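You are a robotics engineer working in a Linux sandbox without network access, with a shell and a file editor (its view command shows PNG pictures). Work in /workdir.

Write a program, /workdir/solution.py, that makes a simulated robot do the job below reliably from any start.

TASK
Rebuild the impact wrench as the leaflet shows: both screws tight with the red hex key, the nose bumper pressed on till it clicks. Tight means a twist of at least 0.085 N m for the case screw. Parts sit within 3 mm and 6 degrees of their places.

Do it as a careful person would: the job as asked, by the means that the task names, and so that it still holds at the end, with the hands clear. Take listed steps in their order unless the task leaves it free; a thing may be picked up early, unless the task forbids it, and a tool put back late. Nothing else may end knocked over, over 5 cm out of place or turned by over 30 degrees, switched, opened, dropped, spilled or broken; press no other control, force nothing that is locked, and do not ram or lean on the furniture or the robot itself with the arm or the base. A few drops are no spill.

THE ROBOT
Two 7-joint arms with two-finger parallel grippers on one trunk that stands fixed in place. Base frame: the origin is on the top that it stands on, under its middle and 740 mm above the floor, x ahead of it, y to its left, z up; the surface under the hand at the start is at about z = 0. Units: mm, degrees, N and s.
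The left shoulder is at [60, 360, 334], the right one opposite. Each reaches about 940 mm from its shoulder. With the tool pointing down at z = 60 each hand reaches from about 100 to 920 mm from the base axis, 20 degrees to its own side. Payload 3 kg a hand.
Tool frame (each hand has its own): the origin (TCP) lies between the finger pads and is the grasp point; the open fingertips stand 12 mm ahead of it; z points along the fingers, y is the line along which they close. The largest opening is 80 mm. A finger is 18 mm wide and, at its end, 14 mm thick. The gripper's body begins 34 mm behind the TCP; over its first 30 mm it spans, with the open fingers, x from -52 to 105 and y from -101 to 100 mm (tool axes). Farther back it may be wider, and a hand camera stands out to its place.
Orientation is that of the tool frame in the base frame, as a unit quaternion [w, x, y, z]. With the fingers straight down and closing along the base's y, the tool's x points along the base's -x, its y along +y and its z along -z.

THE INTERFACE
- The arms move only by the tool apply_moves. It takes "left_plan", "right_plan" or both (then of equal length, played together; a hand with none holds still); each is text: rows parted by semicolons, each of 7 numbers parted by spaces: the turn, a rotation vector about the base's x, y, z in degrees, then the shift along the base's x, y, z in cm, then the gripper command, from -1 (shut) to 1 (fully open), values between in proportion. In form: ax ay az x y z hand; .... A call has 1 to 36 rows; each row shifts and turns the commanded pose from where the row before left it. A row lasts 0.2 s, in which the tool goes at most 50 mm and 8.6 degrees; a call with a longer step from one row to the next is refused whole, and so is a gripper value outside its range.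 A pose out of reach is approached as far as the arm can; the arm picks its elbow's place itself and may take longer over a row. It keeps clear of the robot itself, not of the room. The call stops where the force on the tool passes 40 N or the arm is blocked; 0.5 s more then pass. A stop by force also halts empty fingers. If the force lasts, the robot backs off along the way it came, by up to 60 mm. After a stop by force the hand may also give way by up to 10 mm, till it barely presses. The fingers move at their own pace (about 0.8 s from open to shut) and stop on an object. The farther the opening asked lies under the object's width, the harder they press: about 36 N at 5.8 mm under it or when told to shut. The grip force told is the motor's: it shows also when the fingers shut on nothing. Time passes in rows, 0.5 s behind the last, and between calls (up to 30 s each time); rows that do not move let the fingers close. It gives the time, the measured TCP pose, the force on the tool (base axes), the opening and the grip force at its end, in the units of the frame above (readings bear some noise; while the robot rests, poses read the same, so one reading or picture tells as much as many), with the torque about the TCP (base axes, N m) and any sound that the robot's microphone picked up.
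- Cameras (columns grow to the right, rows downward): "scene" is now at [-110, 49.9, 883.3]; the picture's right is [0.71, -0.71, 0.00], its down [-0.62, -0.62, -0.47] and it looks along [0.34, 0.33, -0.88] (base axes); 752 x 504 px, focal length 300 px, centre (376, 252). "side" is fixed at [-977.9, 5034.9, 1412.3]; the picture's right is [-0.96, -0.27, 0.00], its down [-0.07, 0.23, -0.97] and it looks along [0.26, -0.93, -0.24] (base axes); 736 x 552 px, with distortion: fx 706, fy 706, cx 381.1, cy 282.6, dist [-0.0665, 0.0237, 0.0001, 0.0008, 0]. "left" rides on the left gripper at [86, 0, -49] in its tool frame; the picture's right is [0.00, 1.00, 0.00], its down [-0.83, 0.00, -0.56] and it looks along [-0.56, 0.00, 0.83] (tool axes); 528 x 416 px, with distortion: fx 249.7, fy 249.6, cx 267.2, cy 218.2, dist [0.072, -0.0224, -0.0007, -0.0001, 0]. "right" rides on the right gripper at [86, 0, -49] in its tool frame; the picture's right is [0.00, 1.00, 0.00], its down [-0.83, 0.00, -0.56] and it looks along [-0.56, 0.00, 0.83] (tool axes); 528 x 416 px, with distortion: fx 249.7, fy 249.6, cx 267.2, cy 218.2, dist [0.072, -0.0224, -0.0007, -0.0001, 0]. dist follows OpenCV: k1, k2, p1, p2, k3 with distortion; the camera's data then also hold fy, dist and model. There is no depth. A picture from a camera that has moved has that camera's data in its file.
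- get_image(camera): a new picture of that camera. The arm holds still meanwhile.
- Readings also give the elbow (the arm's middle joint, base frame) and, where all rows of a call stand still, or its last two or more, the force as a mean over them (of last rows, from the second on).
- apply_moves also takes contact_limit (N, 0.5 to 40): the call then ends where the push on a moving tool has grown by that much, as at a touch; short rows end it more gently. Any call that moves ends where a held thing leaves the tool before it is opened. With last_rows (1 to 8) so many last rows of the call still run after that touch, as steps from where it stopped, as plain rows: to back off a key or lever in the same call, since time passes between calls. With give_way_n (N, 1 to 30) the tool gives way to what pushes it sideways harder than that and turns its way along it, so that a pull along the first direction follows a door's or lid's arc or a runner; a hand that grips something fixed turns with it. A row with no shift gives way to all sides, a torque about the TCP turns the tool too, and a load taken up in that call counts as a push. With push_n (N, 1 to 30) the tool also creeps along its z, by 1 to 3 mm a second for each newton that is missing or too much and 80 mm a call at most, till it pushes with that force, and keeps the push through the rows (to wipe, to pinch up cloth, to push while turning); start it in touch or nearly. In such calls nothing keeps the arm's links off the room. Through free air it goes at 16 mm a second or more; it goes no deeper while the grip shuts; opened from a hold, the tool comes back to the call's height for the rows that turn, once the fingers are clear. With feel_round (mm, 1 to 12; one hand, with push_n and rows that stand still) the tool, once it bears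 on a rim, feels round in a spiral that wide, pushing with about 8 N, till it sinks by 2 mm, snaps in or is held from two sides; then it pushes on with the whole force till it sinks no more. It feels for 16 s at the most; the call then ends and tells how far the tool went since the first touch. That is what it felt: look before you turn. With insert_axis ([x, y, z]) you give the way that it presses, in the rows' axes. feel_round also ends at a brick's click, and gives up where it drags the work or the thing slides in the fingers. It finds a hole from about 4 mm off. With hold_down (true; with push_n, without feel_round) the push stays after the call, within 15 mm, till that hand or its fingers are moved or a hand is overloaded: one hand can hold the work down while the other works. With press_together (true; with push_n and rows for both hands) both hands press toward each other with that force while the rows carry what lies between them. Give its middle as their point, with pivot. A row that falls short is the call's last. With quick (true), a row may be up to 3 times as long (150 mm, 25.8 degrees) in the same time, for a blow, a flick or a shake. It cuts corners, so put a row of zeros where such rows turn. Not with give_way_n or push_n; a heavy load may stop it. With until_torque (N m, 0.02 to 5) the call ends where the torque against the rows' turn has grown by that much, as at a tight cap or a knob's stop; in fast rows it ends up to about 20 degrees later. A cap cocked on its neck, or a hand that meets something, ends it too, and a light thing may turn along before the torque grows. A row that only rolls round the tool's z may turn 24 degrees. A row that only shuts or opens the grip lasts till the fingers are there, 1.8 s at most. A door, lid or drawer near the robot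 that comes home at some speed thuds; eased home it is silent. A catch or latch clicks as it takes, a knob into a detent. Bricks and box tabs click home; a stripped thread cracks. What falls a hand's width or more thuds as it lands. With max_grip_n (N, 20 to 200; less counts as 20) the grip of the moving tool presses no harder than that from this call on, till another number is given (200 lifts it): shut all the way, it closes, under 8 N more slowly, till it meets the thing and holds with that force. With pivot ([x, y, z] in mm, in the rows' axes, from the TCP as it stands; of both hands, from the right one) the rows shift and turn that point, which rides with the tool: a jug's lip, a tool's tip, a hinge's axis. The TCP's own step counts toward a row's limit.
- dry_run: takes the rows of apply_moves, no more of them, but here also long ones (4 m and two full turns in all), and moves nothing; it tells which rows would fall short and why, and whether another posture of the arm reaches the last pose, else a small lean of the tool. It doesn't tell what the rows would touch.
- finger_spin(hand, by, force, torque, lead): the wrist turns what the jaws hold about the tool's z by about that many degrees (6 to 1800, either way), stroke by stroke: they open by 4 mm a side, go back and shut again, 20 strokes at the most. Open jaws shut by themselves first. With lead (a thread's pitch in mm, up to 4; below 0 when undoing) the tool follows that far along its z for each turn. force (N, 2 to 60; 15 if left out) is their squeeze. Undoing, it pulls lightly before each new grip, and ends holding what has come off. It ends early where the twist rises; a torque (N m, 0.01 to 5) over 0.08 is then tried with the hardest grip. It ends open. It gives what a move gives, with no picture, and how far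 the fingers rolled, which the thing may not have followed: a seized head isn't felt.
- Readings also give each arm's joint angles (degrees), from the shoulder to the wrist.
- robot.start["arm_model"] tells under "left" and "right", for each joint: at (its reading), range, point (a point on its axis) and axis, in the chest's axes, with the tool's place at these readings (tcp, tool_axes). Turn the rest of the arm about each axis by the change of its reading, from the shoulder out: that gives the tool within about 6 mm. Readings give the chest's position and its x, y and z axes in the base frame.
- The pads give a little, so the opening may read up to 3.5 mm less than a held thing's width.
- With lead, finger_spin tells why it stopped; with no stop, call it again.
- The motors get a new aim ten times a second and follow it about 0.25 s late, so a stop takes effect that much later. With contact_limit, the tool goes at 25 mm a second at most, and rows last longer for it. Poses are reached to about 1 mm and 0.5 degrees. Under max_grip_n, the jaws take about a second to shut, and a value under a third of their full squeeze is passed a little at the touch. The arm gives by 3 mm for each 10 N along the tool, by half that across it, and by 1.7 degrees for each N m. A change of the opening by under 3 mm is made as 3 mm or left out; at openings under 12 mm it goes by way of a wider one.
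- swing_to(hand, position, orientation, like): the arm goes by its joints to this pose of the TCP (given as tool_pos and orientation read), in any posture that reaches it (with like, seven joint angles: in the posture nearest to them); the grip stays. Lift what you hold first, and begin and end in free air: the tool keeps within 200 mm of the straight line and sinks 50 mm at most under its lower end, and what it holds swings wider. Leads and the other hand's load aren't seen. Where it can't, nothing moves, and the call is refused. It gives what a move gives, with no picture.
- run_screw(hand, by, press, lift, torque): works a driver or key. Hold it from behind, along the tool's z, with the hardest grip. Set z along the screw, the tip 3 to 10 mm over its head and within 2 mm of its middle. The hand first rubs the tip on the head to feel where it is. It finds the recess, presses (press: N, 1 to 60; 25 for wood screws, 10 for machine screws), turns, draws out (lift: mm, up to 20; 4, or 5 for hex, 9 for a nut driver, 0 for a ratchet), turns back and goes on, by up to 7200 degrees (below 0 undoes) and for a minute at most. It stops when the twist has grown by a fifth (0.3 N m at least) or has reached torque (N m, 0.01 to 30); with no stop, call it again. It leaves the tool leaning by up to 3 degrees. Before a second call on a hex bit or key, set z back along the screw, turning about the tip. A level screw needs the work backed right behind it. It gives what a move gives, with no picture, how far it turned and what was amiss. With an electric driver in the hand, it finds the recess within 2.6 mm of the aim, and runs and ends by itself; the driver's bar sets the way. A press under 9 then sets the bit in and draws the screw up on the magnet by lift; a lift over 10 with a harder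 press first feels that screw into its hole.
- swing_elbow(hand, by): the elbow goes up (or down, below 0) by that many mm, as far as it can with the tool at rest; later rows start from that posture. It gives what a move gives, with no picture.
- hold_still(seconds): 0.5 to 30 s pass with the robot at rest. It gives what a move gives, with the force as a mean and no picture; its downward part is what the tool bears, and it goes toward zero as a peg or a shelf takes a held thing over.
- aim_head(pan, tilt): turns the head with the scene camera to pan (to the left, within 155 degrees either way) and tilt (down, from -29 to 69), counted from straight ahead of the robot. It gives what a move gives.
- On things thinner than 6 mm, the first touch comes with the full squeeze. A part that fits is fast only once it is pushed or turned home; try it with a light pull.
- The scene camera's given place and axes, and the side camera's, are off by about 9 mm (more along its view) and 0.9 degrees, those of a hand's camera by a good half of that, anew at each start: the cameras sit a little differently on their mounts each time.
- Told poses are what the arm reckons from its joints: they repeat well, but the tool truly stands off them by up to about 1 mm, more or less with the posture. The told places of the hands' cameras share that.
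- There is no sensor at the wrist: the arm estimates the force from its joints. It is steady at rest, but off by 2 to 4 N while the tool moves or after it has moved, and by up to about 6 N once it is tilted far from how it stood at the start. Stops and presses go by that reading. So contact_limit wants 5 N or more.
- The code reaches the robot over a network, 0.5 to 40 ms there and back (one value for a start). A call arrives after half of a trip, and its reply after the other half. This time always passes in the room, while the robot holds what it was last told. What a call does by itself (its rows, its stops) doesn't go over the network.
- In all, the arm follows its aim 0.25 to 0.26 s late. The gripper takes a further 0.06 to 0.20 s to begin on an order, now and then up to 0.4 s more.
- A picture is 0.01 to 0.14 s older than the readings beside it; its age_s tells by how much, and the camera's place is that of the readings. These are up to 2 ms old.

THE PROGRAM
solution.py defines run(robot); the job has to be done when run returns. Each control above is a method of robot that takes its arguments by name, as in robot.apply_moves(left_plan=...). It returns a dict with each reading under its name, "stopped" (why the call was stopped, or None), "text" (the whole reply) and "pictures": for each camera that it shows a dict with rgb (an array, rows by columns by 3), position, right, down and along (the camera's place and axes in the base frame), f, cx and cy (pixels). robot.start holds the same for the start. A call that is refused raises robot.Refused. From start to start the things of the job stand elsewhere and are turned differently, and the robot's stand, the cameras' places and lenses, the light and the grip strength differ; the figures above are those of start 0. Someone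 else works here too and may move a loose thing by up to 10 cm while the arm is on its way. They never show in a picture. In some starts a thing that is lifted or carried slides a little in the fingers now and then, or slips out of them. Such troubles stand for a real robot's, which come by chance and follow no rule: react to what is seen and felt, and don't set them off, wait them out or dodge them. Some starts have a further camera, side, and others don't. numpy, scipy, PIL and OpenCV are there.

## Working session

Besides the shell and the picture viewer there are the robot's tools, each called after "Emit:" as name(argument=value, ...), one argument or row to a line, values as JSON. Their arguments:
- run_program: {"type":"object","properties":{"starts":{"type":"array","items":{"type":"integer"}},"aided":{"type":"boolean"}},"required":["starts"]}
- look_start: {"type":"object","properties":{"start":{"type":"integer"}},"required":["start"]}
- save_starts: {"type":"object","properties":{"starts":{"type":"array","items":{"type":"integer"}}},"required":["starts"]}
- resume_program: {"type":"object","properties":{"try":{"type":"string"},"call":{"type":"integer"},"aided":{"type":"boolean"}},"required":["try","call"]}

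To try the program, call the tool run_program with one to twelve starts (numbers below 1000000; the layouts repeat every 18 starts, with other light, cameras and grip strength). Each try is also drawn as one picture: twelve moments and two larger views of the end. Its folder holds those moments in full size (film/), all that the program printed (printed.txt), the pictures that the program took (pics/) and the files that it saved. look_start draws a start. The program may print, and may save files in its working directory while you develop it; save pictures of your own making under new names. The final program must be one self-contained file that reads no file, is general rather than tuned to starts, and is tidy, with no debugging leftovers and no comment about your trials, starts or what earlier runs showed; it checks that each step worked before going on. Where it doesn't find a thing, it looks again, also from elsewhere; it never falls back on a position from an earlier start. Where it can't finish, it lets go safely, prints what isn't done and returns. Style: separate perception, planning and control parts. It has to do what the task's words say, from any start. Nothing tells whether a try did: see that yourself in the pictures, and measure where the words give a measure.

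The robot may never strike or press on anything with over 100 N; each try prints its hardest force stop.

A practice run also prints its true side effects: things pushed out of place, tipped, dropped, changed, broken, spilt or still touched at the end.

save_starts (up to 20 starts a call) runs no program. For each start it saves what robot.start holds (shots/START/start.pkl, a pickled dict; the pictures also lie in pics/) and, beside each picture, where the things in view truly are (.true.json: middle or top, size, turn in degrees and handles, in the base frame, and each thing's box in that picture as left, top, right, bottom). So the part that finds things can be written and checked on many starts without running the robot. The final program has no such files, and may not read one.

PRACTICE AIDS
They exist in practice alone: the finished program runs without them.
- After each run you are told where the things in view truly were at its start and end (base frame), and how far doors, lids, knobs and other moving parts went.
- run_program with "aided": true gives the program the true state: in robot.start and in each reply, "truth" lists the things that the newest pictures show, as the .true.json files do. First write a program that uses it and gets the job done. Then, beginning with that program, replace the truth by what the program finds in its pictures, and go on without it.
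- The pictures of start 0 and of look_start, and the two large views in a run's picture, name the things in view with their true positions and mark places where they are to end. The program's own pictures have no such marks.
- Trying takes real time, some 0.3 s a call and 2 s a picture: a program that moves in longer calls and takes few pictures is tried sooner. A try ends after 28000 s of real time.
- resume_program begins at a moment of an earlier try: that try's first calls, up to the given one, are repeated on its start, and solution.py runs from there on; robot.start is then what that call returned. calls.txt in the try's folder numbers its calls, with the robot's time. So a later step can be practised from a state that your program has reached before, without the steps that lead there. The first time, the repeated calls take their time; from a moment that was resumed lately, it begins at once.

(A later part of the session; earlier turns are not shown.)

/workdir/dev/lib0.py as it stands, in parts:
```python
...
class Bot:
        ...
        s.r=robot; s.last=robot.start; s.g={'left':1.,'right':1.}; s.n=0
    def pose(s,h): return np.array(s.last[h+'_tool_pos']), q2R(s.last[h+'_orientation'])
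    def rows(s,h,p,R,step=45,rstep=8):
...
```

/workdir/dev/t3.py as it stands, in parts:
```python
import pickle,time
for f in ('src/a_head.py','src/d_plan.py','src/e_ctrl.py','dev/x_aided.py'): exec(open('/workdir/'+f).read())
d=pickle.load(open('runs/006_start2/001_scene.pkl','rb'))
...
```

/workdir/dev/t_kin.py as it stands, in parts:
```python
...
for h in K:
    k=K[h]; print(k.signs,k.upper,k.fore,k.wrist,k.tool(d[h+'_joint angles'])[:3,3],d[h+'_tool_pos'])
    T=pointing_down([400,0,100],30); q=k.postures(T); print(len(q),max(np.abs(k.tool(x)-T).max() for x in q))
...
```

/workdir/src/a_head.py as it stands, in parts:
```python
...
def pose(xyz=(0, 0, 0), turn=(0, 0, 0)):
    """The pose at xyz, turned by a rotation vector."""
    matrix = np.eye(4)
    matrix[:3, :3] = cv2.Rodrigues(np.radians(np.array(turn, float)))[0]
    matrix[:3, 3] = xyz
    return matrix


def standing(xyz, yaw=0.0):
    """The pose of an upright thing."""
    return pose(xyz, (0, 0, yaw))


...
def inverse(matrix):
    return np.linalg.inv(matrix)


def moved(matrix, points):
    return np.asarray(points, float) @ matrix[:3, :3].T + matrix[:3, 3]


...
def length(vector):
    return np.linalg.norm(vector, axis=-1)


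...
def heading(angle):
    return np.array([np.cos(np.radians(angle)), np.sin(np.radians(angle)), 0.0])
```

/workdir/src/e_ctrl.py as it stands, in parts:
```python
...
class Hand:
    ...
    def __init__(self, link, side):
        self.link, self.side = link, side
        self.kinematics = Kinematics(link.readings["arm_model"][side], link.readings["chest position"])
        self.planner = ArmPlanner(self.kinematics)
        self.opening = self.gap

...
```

View /workdir/m1.png

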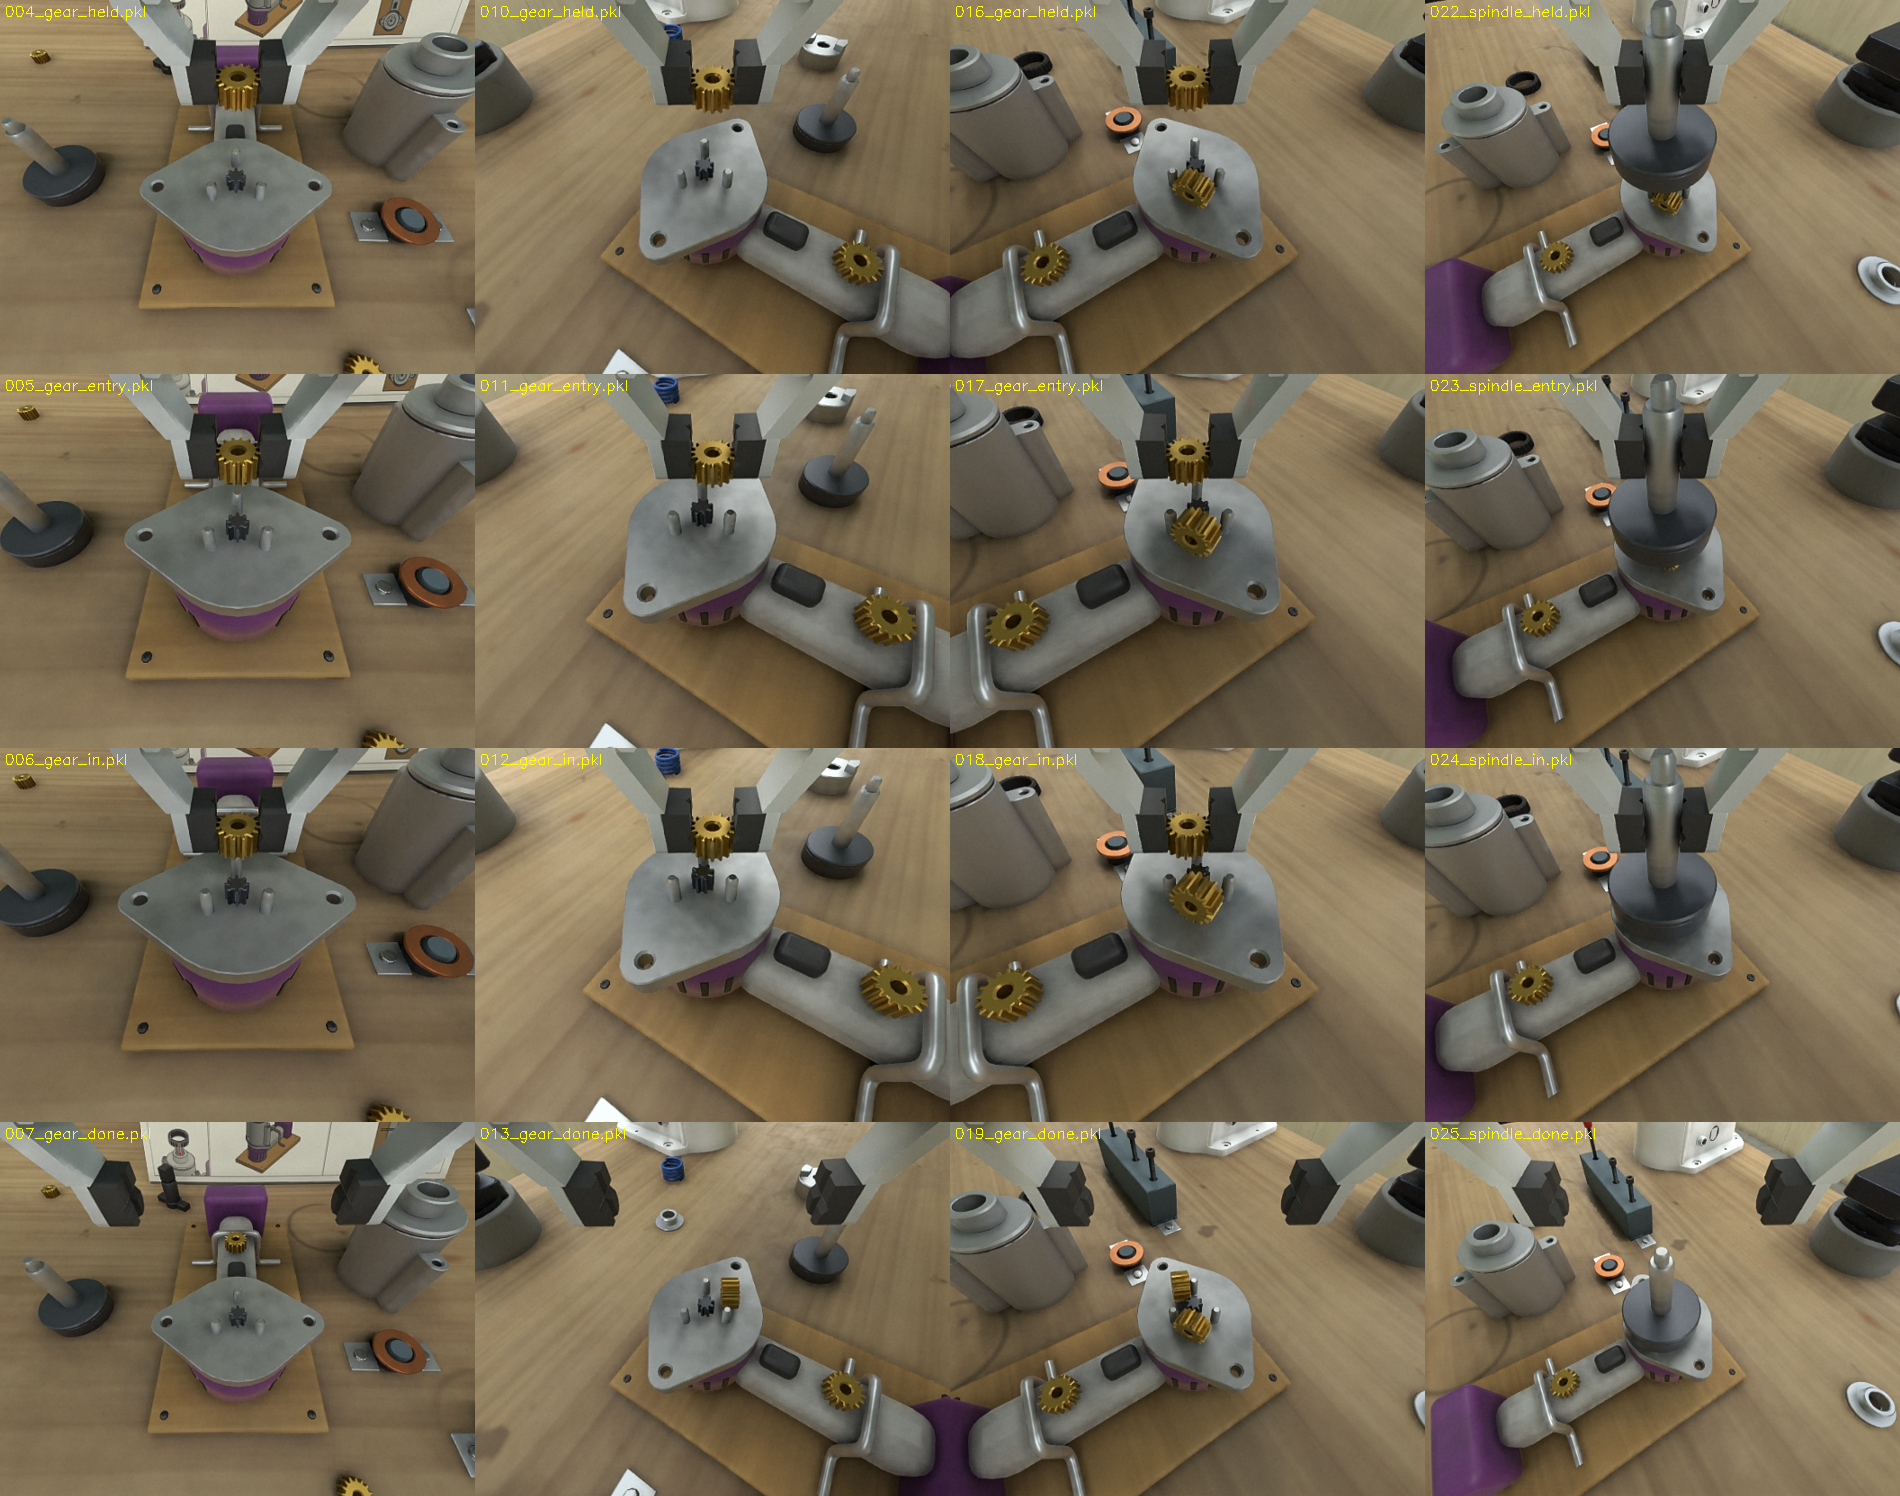

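```bash
cd /workdir && cat > src/b_shapes.py <<'EOF'

# =============================================================================
# Shapes
# =============================================================================

SKIN = 0.3


@dataclass
class Tube:
    """An upright cylinder, solid or bored."""
    radius: float
    low: float
    high: float
    bore: float = 0.0
    at: tuple = (0.0, 0.0)

    def blocks(self, points, rays):
        """Whether each ray, from its point to the eye, runs through this solid."""
        with np.errstate(divide="ignore", invalid="ignore"):
            ends = (np.array([[self.low + SKIN], [self.high - SKIN]]) - points[:, 2]) / rays[:, 2]
        first, last = np.clip(ends.min(0), 0, 1), np.clip(ends.max(0), 0, 1)
        start, run = points[:, :2] - self.at, rays[:, :2]
        closest = np.clip(-(start * run).sum(1) / np.maximum((run * run).sum(1), 1e-9), first, last)
        near, far_a, far_b = (length(start + run * t[:, None]) for t in (closest, first, last))
        return (last > first) & (near < self.radius - SKIN) & (np.maximum(far_a, far_b) > self.bore + SKIN * (self.bore > 0))

    def corners(self):
        ring = circle(self.radius, 0, self.at, count=20)[0]
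        return np.r_[ring + (0, 0, self.low), ring + (0, 0, self.high)]


@dataclass
class Prism:
    """An upright convex prism; its outline runs counterclockwise."""
    outline: np.ndarray
    low: float
    high: float

    def blocks(self, points, rays):
        sides = np.roll(self.outline, -1, 0) - self.outline
        normals = np.c_[sides[:, 1], -sides[:, 0], np.zeros(len(sides))] / length(sides)[:, None]
        limits = np.r_[(normals[:, :2] * self.outline).sum(1), self.high, -self.low] - SKIN
        normals = np.r_[normals, [[0, 0, 1], [0, 0, -1]]]
        rate = rays @ normals.T
        rate[np.abs(rate) < 1e-9] = 1e-9
        cross = (limits - points @ normals.T) / rate
        return np.where(rate < 0, cross, 0).max(1) < np.where(rate > 0, cross, 1).min(1)

    def corners(self):
        return np.concatenate([np.c_[self.outline, np.full(len(self.outline), z)] for z in (self.low, self.high)])


def rectangle(half_x, half_y, at=(0, 0)):
    return np.array([(1, -1), (1, 1), (-1, 1), (-1, -1)]) * (half_x, half_y) + np.array(at, float)


def circle(radius, z, at=(0, 0), arc=(0, 360), count=None):
    """Points and tangents along a level circle."""
    count = count or int(np.clip(np.radians(arc[1] - arc[0]) * radius / 1.2, 6, 90))
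    angles = np.radians(arc[0] + (np.arange(count) + 0.5) / count * (arc[1] - arc[0]))
    c, s, o = np.cos(angles), np.sin(angles), np.zeros(count)
    return np.c_[at[0] + radius * c, at[1] + radius * s, o + z], np.c_[-s, c, o]


def line(start, end, count=None):
    """Points and tangents along a straight edge, short of its ends."""
    start, run = np.array(start, float), np.subtract(end, start)
    count = count or int(np.clip(length(run) / 1.3, 2, 40))
    shares = (np.arange(count) + 0.8) / (count + 0.6)
    return start + shares[:, None] * run, np.tile(run / length(run), (count, 1))


def border(outline, z):
    return [line((*a, z), (*b, z)) for a, b in zip(outline, np.roll(outline, -1, 0))]


def uprights(outline, low, high):
    return [line((*corner, low), (*corner, high)) for corner in outline]


class Shape:
    """Solids that hide things, the edges that show in a picture, and the tubes whose flanks show."""

    def __init__(self, solids, edges, flanks=()):
        self.solids, self.curves, self.flanks = list(solids), list(edges), list(flanks)
        self.corners = np.concatenate([solid.corners() for solid in self.solids])

    def hides(self, points, eye):
        hidden = np.zeros(len(points), bool)
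        for solid in self.solids:
            hidden |= solid.blocks(points, eye - points)
        return hidden

    def edges(self, eye):
        """The points and tangents of the edges that can be seen from the eye, and which edge each is on."""
        curves = list(self.curves)
        for tube in self.flanks:
            toward = eye[:2] - tube.at
            spread = np.degrees(np.arccos(min(1.0, tube.radius / max(length(toward), 1e-6))))
            for side in (spread, -spread):
                foot = tube.at + tube.radius * heading(np.degrees(np.arctan2(toward[1], toward[0])) + side)[:2]
                curves.append(line((*foot, tube.low), (*foot, tube.high)))
        points, tangents = (np.concatenate(column) for column in zip(*curves))
        owners = np.repeat(np.arange(len(curves)), [len(curve[0]) for curve in curves])
        seen = ~self.hides(points, eye)
        return points[seen], tangents[seen], owners[seen]

EOF
cat > src/c_vision.py <<'EOF'

# =============================================================================
# Perception
# =============================================================================

class View:
    """One picture, with its lens and the told place of its camera."""

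    def __init__(self, picture, tool=None, gap=None):
        self.rgb = np.asarray(picture["rgb"], np.float32)
        axes = np.array([picture["right"], picture["down"], picture["along"]], float).T
        self.told = pose(picture["position"], Rotation.from_matrix(axes).as_rotvec(degrees=True))
        self.camera = self.told
        self.focal = np.array([picture["f"], picture.get("fy", picture["f"])], float)
        self.centre = np.array([picture["cx"], picture["cy"]], float)
        self.dist = np.array(picture.get("dist", np.zeros(5)), float)
        self.tool, self.gap = tool, gap
        self.size = np.array(self.rgb.shape[1::-1])
        slopes = [ndimage.gaussian_filter(self.rgb, (0.8, 0.8, 0), order=order) for order in ((0, 1, 0), (1, 0, 0))]
        self.slopes = np.concatenate(slopes, 2)

    def pixels(self, points):
        """Where points, given in the camera's frame, show in the picture."""
        depth = np.maximum(points[..., 2], 1.0)
        x, y = points[..., 0] / depth, points[..., 1] / depth
        k1, k2, p1, p2, k3 = self.dist
        r2 = np.minimum(x * x + y * y, 2.5)
        swell = 1 + r2 * (k1 + r2 * (k2 + r2 * k3))
        bent = [x * swell + 2 * p1 * x * y + p2 * (r2 + 2 * x * x), y * swell + p1 * (r2 + 2 * y * y) + 2 * p2 * x * y]
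        return np.stack(bent, -1) * self.focal + self.centre

    def project(self, points):
        return self.pixels(moved(inverse(self.camera), points))

    def inside(self, pixels, margin=4):
        return np.all((pixels >= margin) & (pixels < self.size - margin), -1)

    def on_level(self, pixels, z):
        """The points at height z that show at these pixels."""
        lens = np.array([[self.focal[0], 0, self.centre[0]], [0, self.focal[1], self.centre[1]], [0, 0, 1]])
        flat = cv2.undistortPoints(np.array(pixels, float).reshape(-1, 1, 2), lens, self.dist)[:, 0]
        rays = np.c_[flat, np.ones(len(flat))] @ self.camera[:3, :3].T
        eye = self.camera[:3, 3]
        return eye + rays * ((z - eye[2]) / np.minimum(rays[:, 2], -1e-3))[:, None]

    def contrast(self, pixels, normals):
        """How fast the colour changes across edges at these pixels."""
        slopes = sample(self.slopes, pixels)
        return length(slopes[..., :3] * normals[..., :1] + slopes[..., 3:] * normals[..., 1:])


def sample(image, pixels):
    """The picture's values at pixels that need not be whole."""
    x = np.clip(pixels[..., 0], 0, image.shape[1] - 1.001)
    y = np.clip(pixels[..., 1], 0, image.shape[0] - 1.001)
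    i, j = y.astype(int), x.astype(int)
    u, v = (x - j).astype(np.float32), (y - i).astype(np.float32)
    if image.ndim == 3:
        u, v = u[..., None], v[..., None]
    return (image[i, j] * (1 - u) + image[i, j + 1] * u) * (1 - v) + (image[i + 1, j] * (1 - u) + image[i + 1, j + 1] * u) * v


@dataclass
class Sighting:
    """A shape in a view. place(values) is its pose in the camera's frame; screens may hide it."""
    view: View
    shape: Shape
    place: object
    screens: list = field(default_factory=list)

    def edges(self, values):
        """The visible edge points in the shape's frame, with their pixels, normals and edges."""
        place = self.place(values)
        points, tangents, owners = self.shape.edges(inverse(place)[:3, 3])
        ahead = moved(place, points)
        pixels = self.view.pixels(ahead)
        run = self.view.pixels(moved(place, points + 0.1 * tangents)) - pixels
        keep = self.view.inside(pixels) & (ahead[:, 2] > 20)
        keep &= length(run) > 0.03 * self.view.focal[0] / np.maximum(ahead[:, 2], 20)
        for screen, where in self.screens:
            into = inverse(where) @ self.view.camera
            keep &= ~screen.hides(moved(into, ahead), into[:3, 3])
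        normals = run[keep, ::-1] * (1, -1) / length(run[keep])[:, None]
        return points[keep], pixels[keep], normals, owners[keep]


def nearest_edges(view, pixels, normals, reach):
    """For each pixel, how far along its normal the picture has an edge, and a weight for that edge."""
    steps = np.arange(-reach - 1, reach + 1.01, 0.5)
    across = pixels[:, None] + steps[:, None] * normals[:, None]
    aside = normals[:, None, ::-1] * (0.7, -0.7)
    strength = (view.contrast(across + aside, normals[:, None]) + view.contrast(across - aside, normals[:, None])) / 2
    left, middle, right = strength[:, :-2], strength[:, 1:-1], strength[:, 2:]
    merit = np.where((middle >= left) & (middle > right), middle, 0) * np.exp(-(steps[1:-1] / reach) ** 2)
    rows, best = np.arange(len(pixels)), merit.argmax(1)
    a, b, c = left[rows, best], middle[rows, best], right[rows, best]
    offsets = steps[1:-1][best] + 0.25 * (a - c) / np.minimum(a - 2 * b + c, -1e-6)
    found = merit[rows, best] > 0
    return np.where(found, offsets, 0), found * b * b / (b * b + 25)


@dataclass
class Fit:
    values: np.ndarray
    spread: np.ndarray
    match: float
    count: int


def fit_edges(sightings, start, sigmas, reaches=(4, 3, 2, 1.5, 1.5), prior=None):
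    """Adjust the values till the shapes' edges lie on the pictures' edges, within sigmas of the prior."""
    values = np.array(start, float)
    prior = values.copy() if prior is None else np.array(prior, float)
    stiffness = np.diag(1 / np.square(np.array(sigmas, float)))
    for reach in reaches:
        rows, offsets, weights = [], [], []
        for sighting in sightings:
            points, pixels, normals, _ = sighting.edges(values)
            nudged = [sighting.view.pixels(moved(sighting.place(values + 0.01 * unit), points))
                      for unit in np.eye(len(values))]
            rows.append((((np.array(nudged) - pixels) * normals).sum(-1) / 0.01).T)
            offset, weight = nearest_edges(sighting.view, pixels, normals, reach)
            offsets.append(offset)
            weights.append(weight)
        rows, offsets, weights = np.concatenate(rows), np.concatenate(offsets), np.concatenate(weights)
        step = np.zeros(len(values))
        for _ in range(4):
            trust = weights / (1 + ((offsets - rows @ step) / (0.35 * reach)) ** 2) / 2.0
            normal = rows.T @ (rows * trust[:, None]) + stiffness
            step = np.linalg.solve(normal, rows.T @ (trust * offsets) + stiffness @ (prior - values))
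        values += step
    agree = weights * np.exp(-((offsets - rows @ step) / 1.0) ** 2)
    return Fit(values, np.sqrt(np.diag(np.linalg.inv(normal))), float(agree.mean()) if len(agree) else 0.0, len(agree))

EOF
cat > dev/vis.py <<'EOF'
import pickle,glob,json,time,os,sys
def load(f):
    f=sorted(glob.glob(f))[0]; d=pickle.load(open(f,'rb')); h=d['cam']
    if h+'_orientation' in d:
        w,x,y,z=d[h+'_orientation']; T=pose(d[h+'_tool_pos'],Rotation.from_quat([x,y,z,w]).as_rotvec(degrees=True)); g=d[h+'_finger_gap']
    else: T=None; g=79.9
    v=View(d['pic'],T,g); v.name=os.path.basename(f); v.d=d; return v
def overlay(items,out='/workdir/m.png',sc=4,cols=3,pad=12,cell=None):
    """items: (view, [pixel arrays], label)"""
    ims=[]
    for v,pxs,label in items:
        P=np.concatenate(pxs) if len(pxs) and sum(map(len,pxs)) else np.array([[0,0],v.size-1.])
        lo=np.maximum(P.min(0)-pad,0).astype(int); hi=np.minimum(P.max(0)+pad,v.size).astype(int)
        k=sc if cell is None else cell/max(hi-lo)
        im=v.rgb[lo[1]:hi[1],lo[0]:hi[0],::-1]; im=(255*(im/255)**0.75).astype(np.uint8)
        im=cv2.resize(im,None,fx=k,fy=k,interpolation=cv2.INTER_CUBIC)
        for j,px in enumerate(pxs):
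            for p in (px-lo+0.5)*k-0.5: cv2.circle(im,tuple(int(c) for c in np.round(p*8)),8,[(0,0,255),(0,255,0),(255,255,0),(255,0,255)][j%4],-1,cv2.LINE_AA,3)
        if v.size[0]==528: im=np.ascontiguousarray(im[::-1,::-1])
        cv2.putText(im,label,(3,14),0,.45,(0,255,255)); ims.append(im)
    H=max(i.shape[0] for i in ims);W=max(i.shape[1] for i in ims); cols=min(cols,len(ims))
    M=np.zeros((H*((len(ims)+cols-1)//cols),W*cols,3),np.uint8)
    for k,i in enumerate(ims): M[(k//cols)*H:(k//cols)*H+i.shape[0],(k%cols)*W:(k%cols)*W+i.shape[1]]=i
    cv2.imwrite(out,M)
np.set_printoptions(precision=2,suppress=True,linewidth=170)
EOF
cat > dev/t4.py <<'EOF'
for f in ('src/a_head.py','src/b_shapes.py','src/c_vision.py','dev/vis.py'): exec(open('/workdir/'+f).read())
M=[]
for f in sorted(glob.glob('runs/007_start2/*.pkl'))[1:]:
    v=load(f); M.append(inverse(v.tool)@v.told)
M=np.array(M); print(M.mean(0),M.std(0)[:3,3], np.degrees(np.arctan2(-M[:,0,2],M[:,2,2])).mean())
# manual bundle adjustment from the two plate holes
def plate(R=34.5,r=9,d=42,hole=3.7):
    a=np.degrees(np.arccos((R-r)/d)); e=[circle(R,0,arc=(-90+a,90-a)),circle(R,0,arc=(90+a,270-a))]
    for s in (90,270):
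        at=d*heading(s)[:2]; e+=[circle(r,0,at,arc=(s-a,s+a)),circle(hole,-0.4,at)]
        for k in (a,-a): e.append(line(R*heading(s+k),d*heading(s)+r*heading(s+k)))
    return Shape([Tube(5,0,10)],e)
S=plate()
V=[load('runs/007_start2/%03d*'%i) for i in (4,7,10,11,13,16,19)]+[load('runs/004_start2/%03d*'%i) for i in (11,12)]
items=[]
for v in V:
    s=Sighting(v,S,lambda x,v=v: inverse(v.told)@standing(x))
    items.append((v,[s.edges([290,0,70])[1],s.edges([286,0,70])[1]],v.name))
overlay(items,cell=500)
EOF
python3 dev/t4.py
```

```text
[[  0.    -0.83  -0.56  85.91]
 [  1.     0.     0.     0.04]
 [  0.    -0.56   0.83 -49.9 ]
 [  0.     0.     0.     1.  ]] [0.16 0.17 0.15] 34.23376991064892
```

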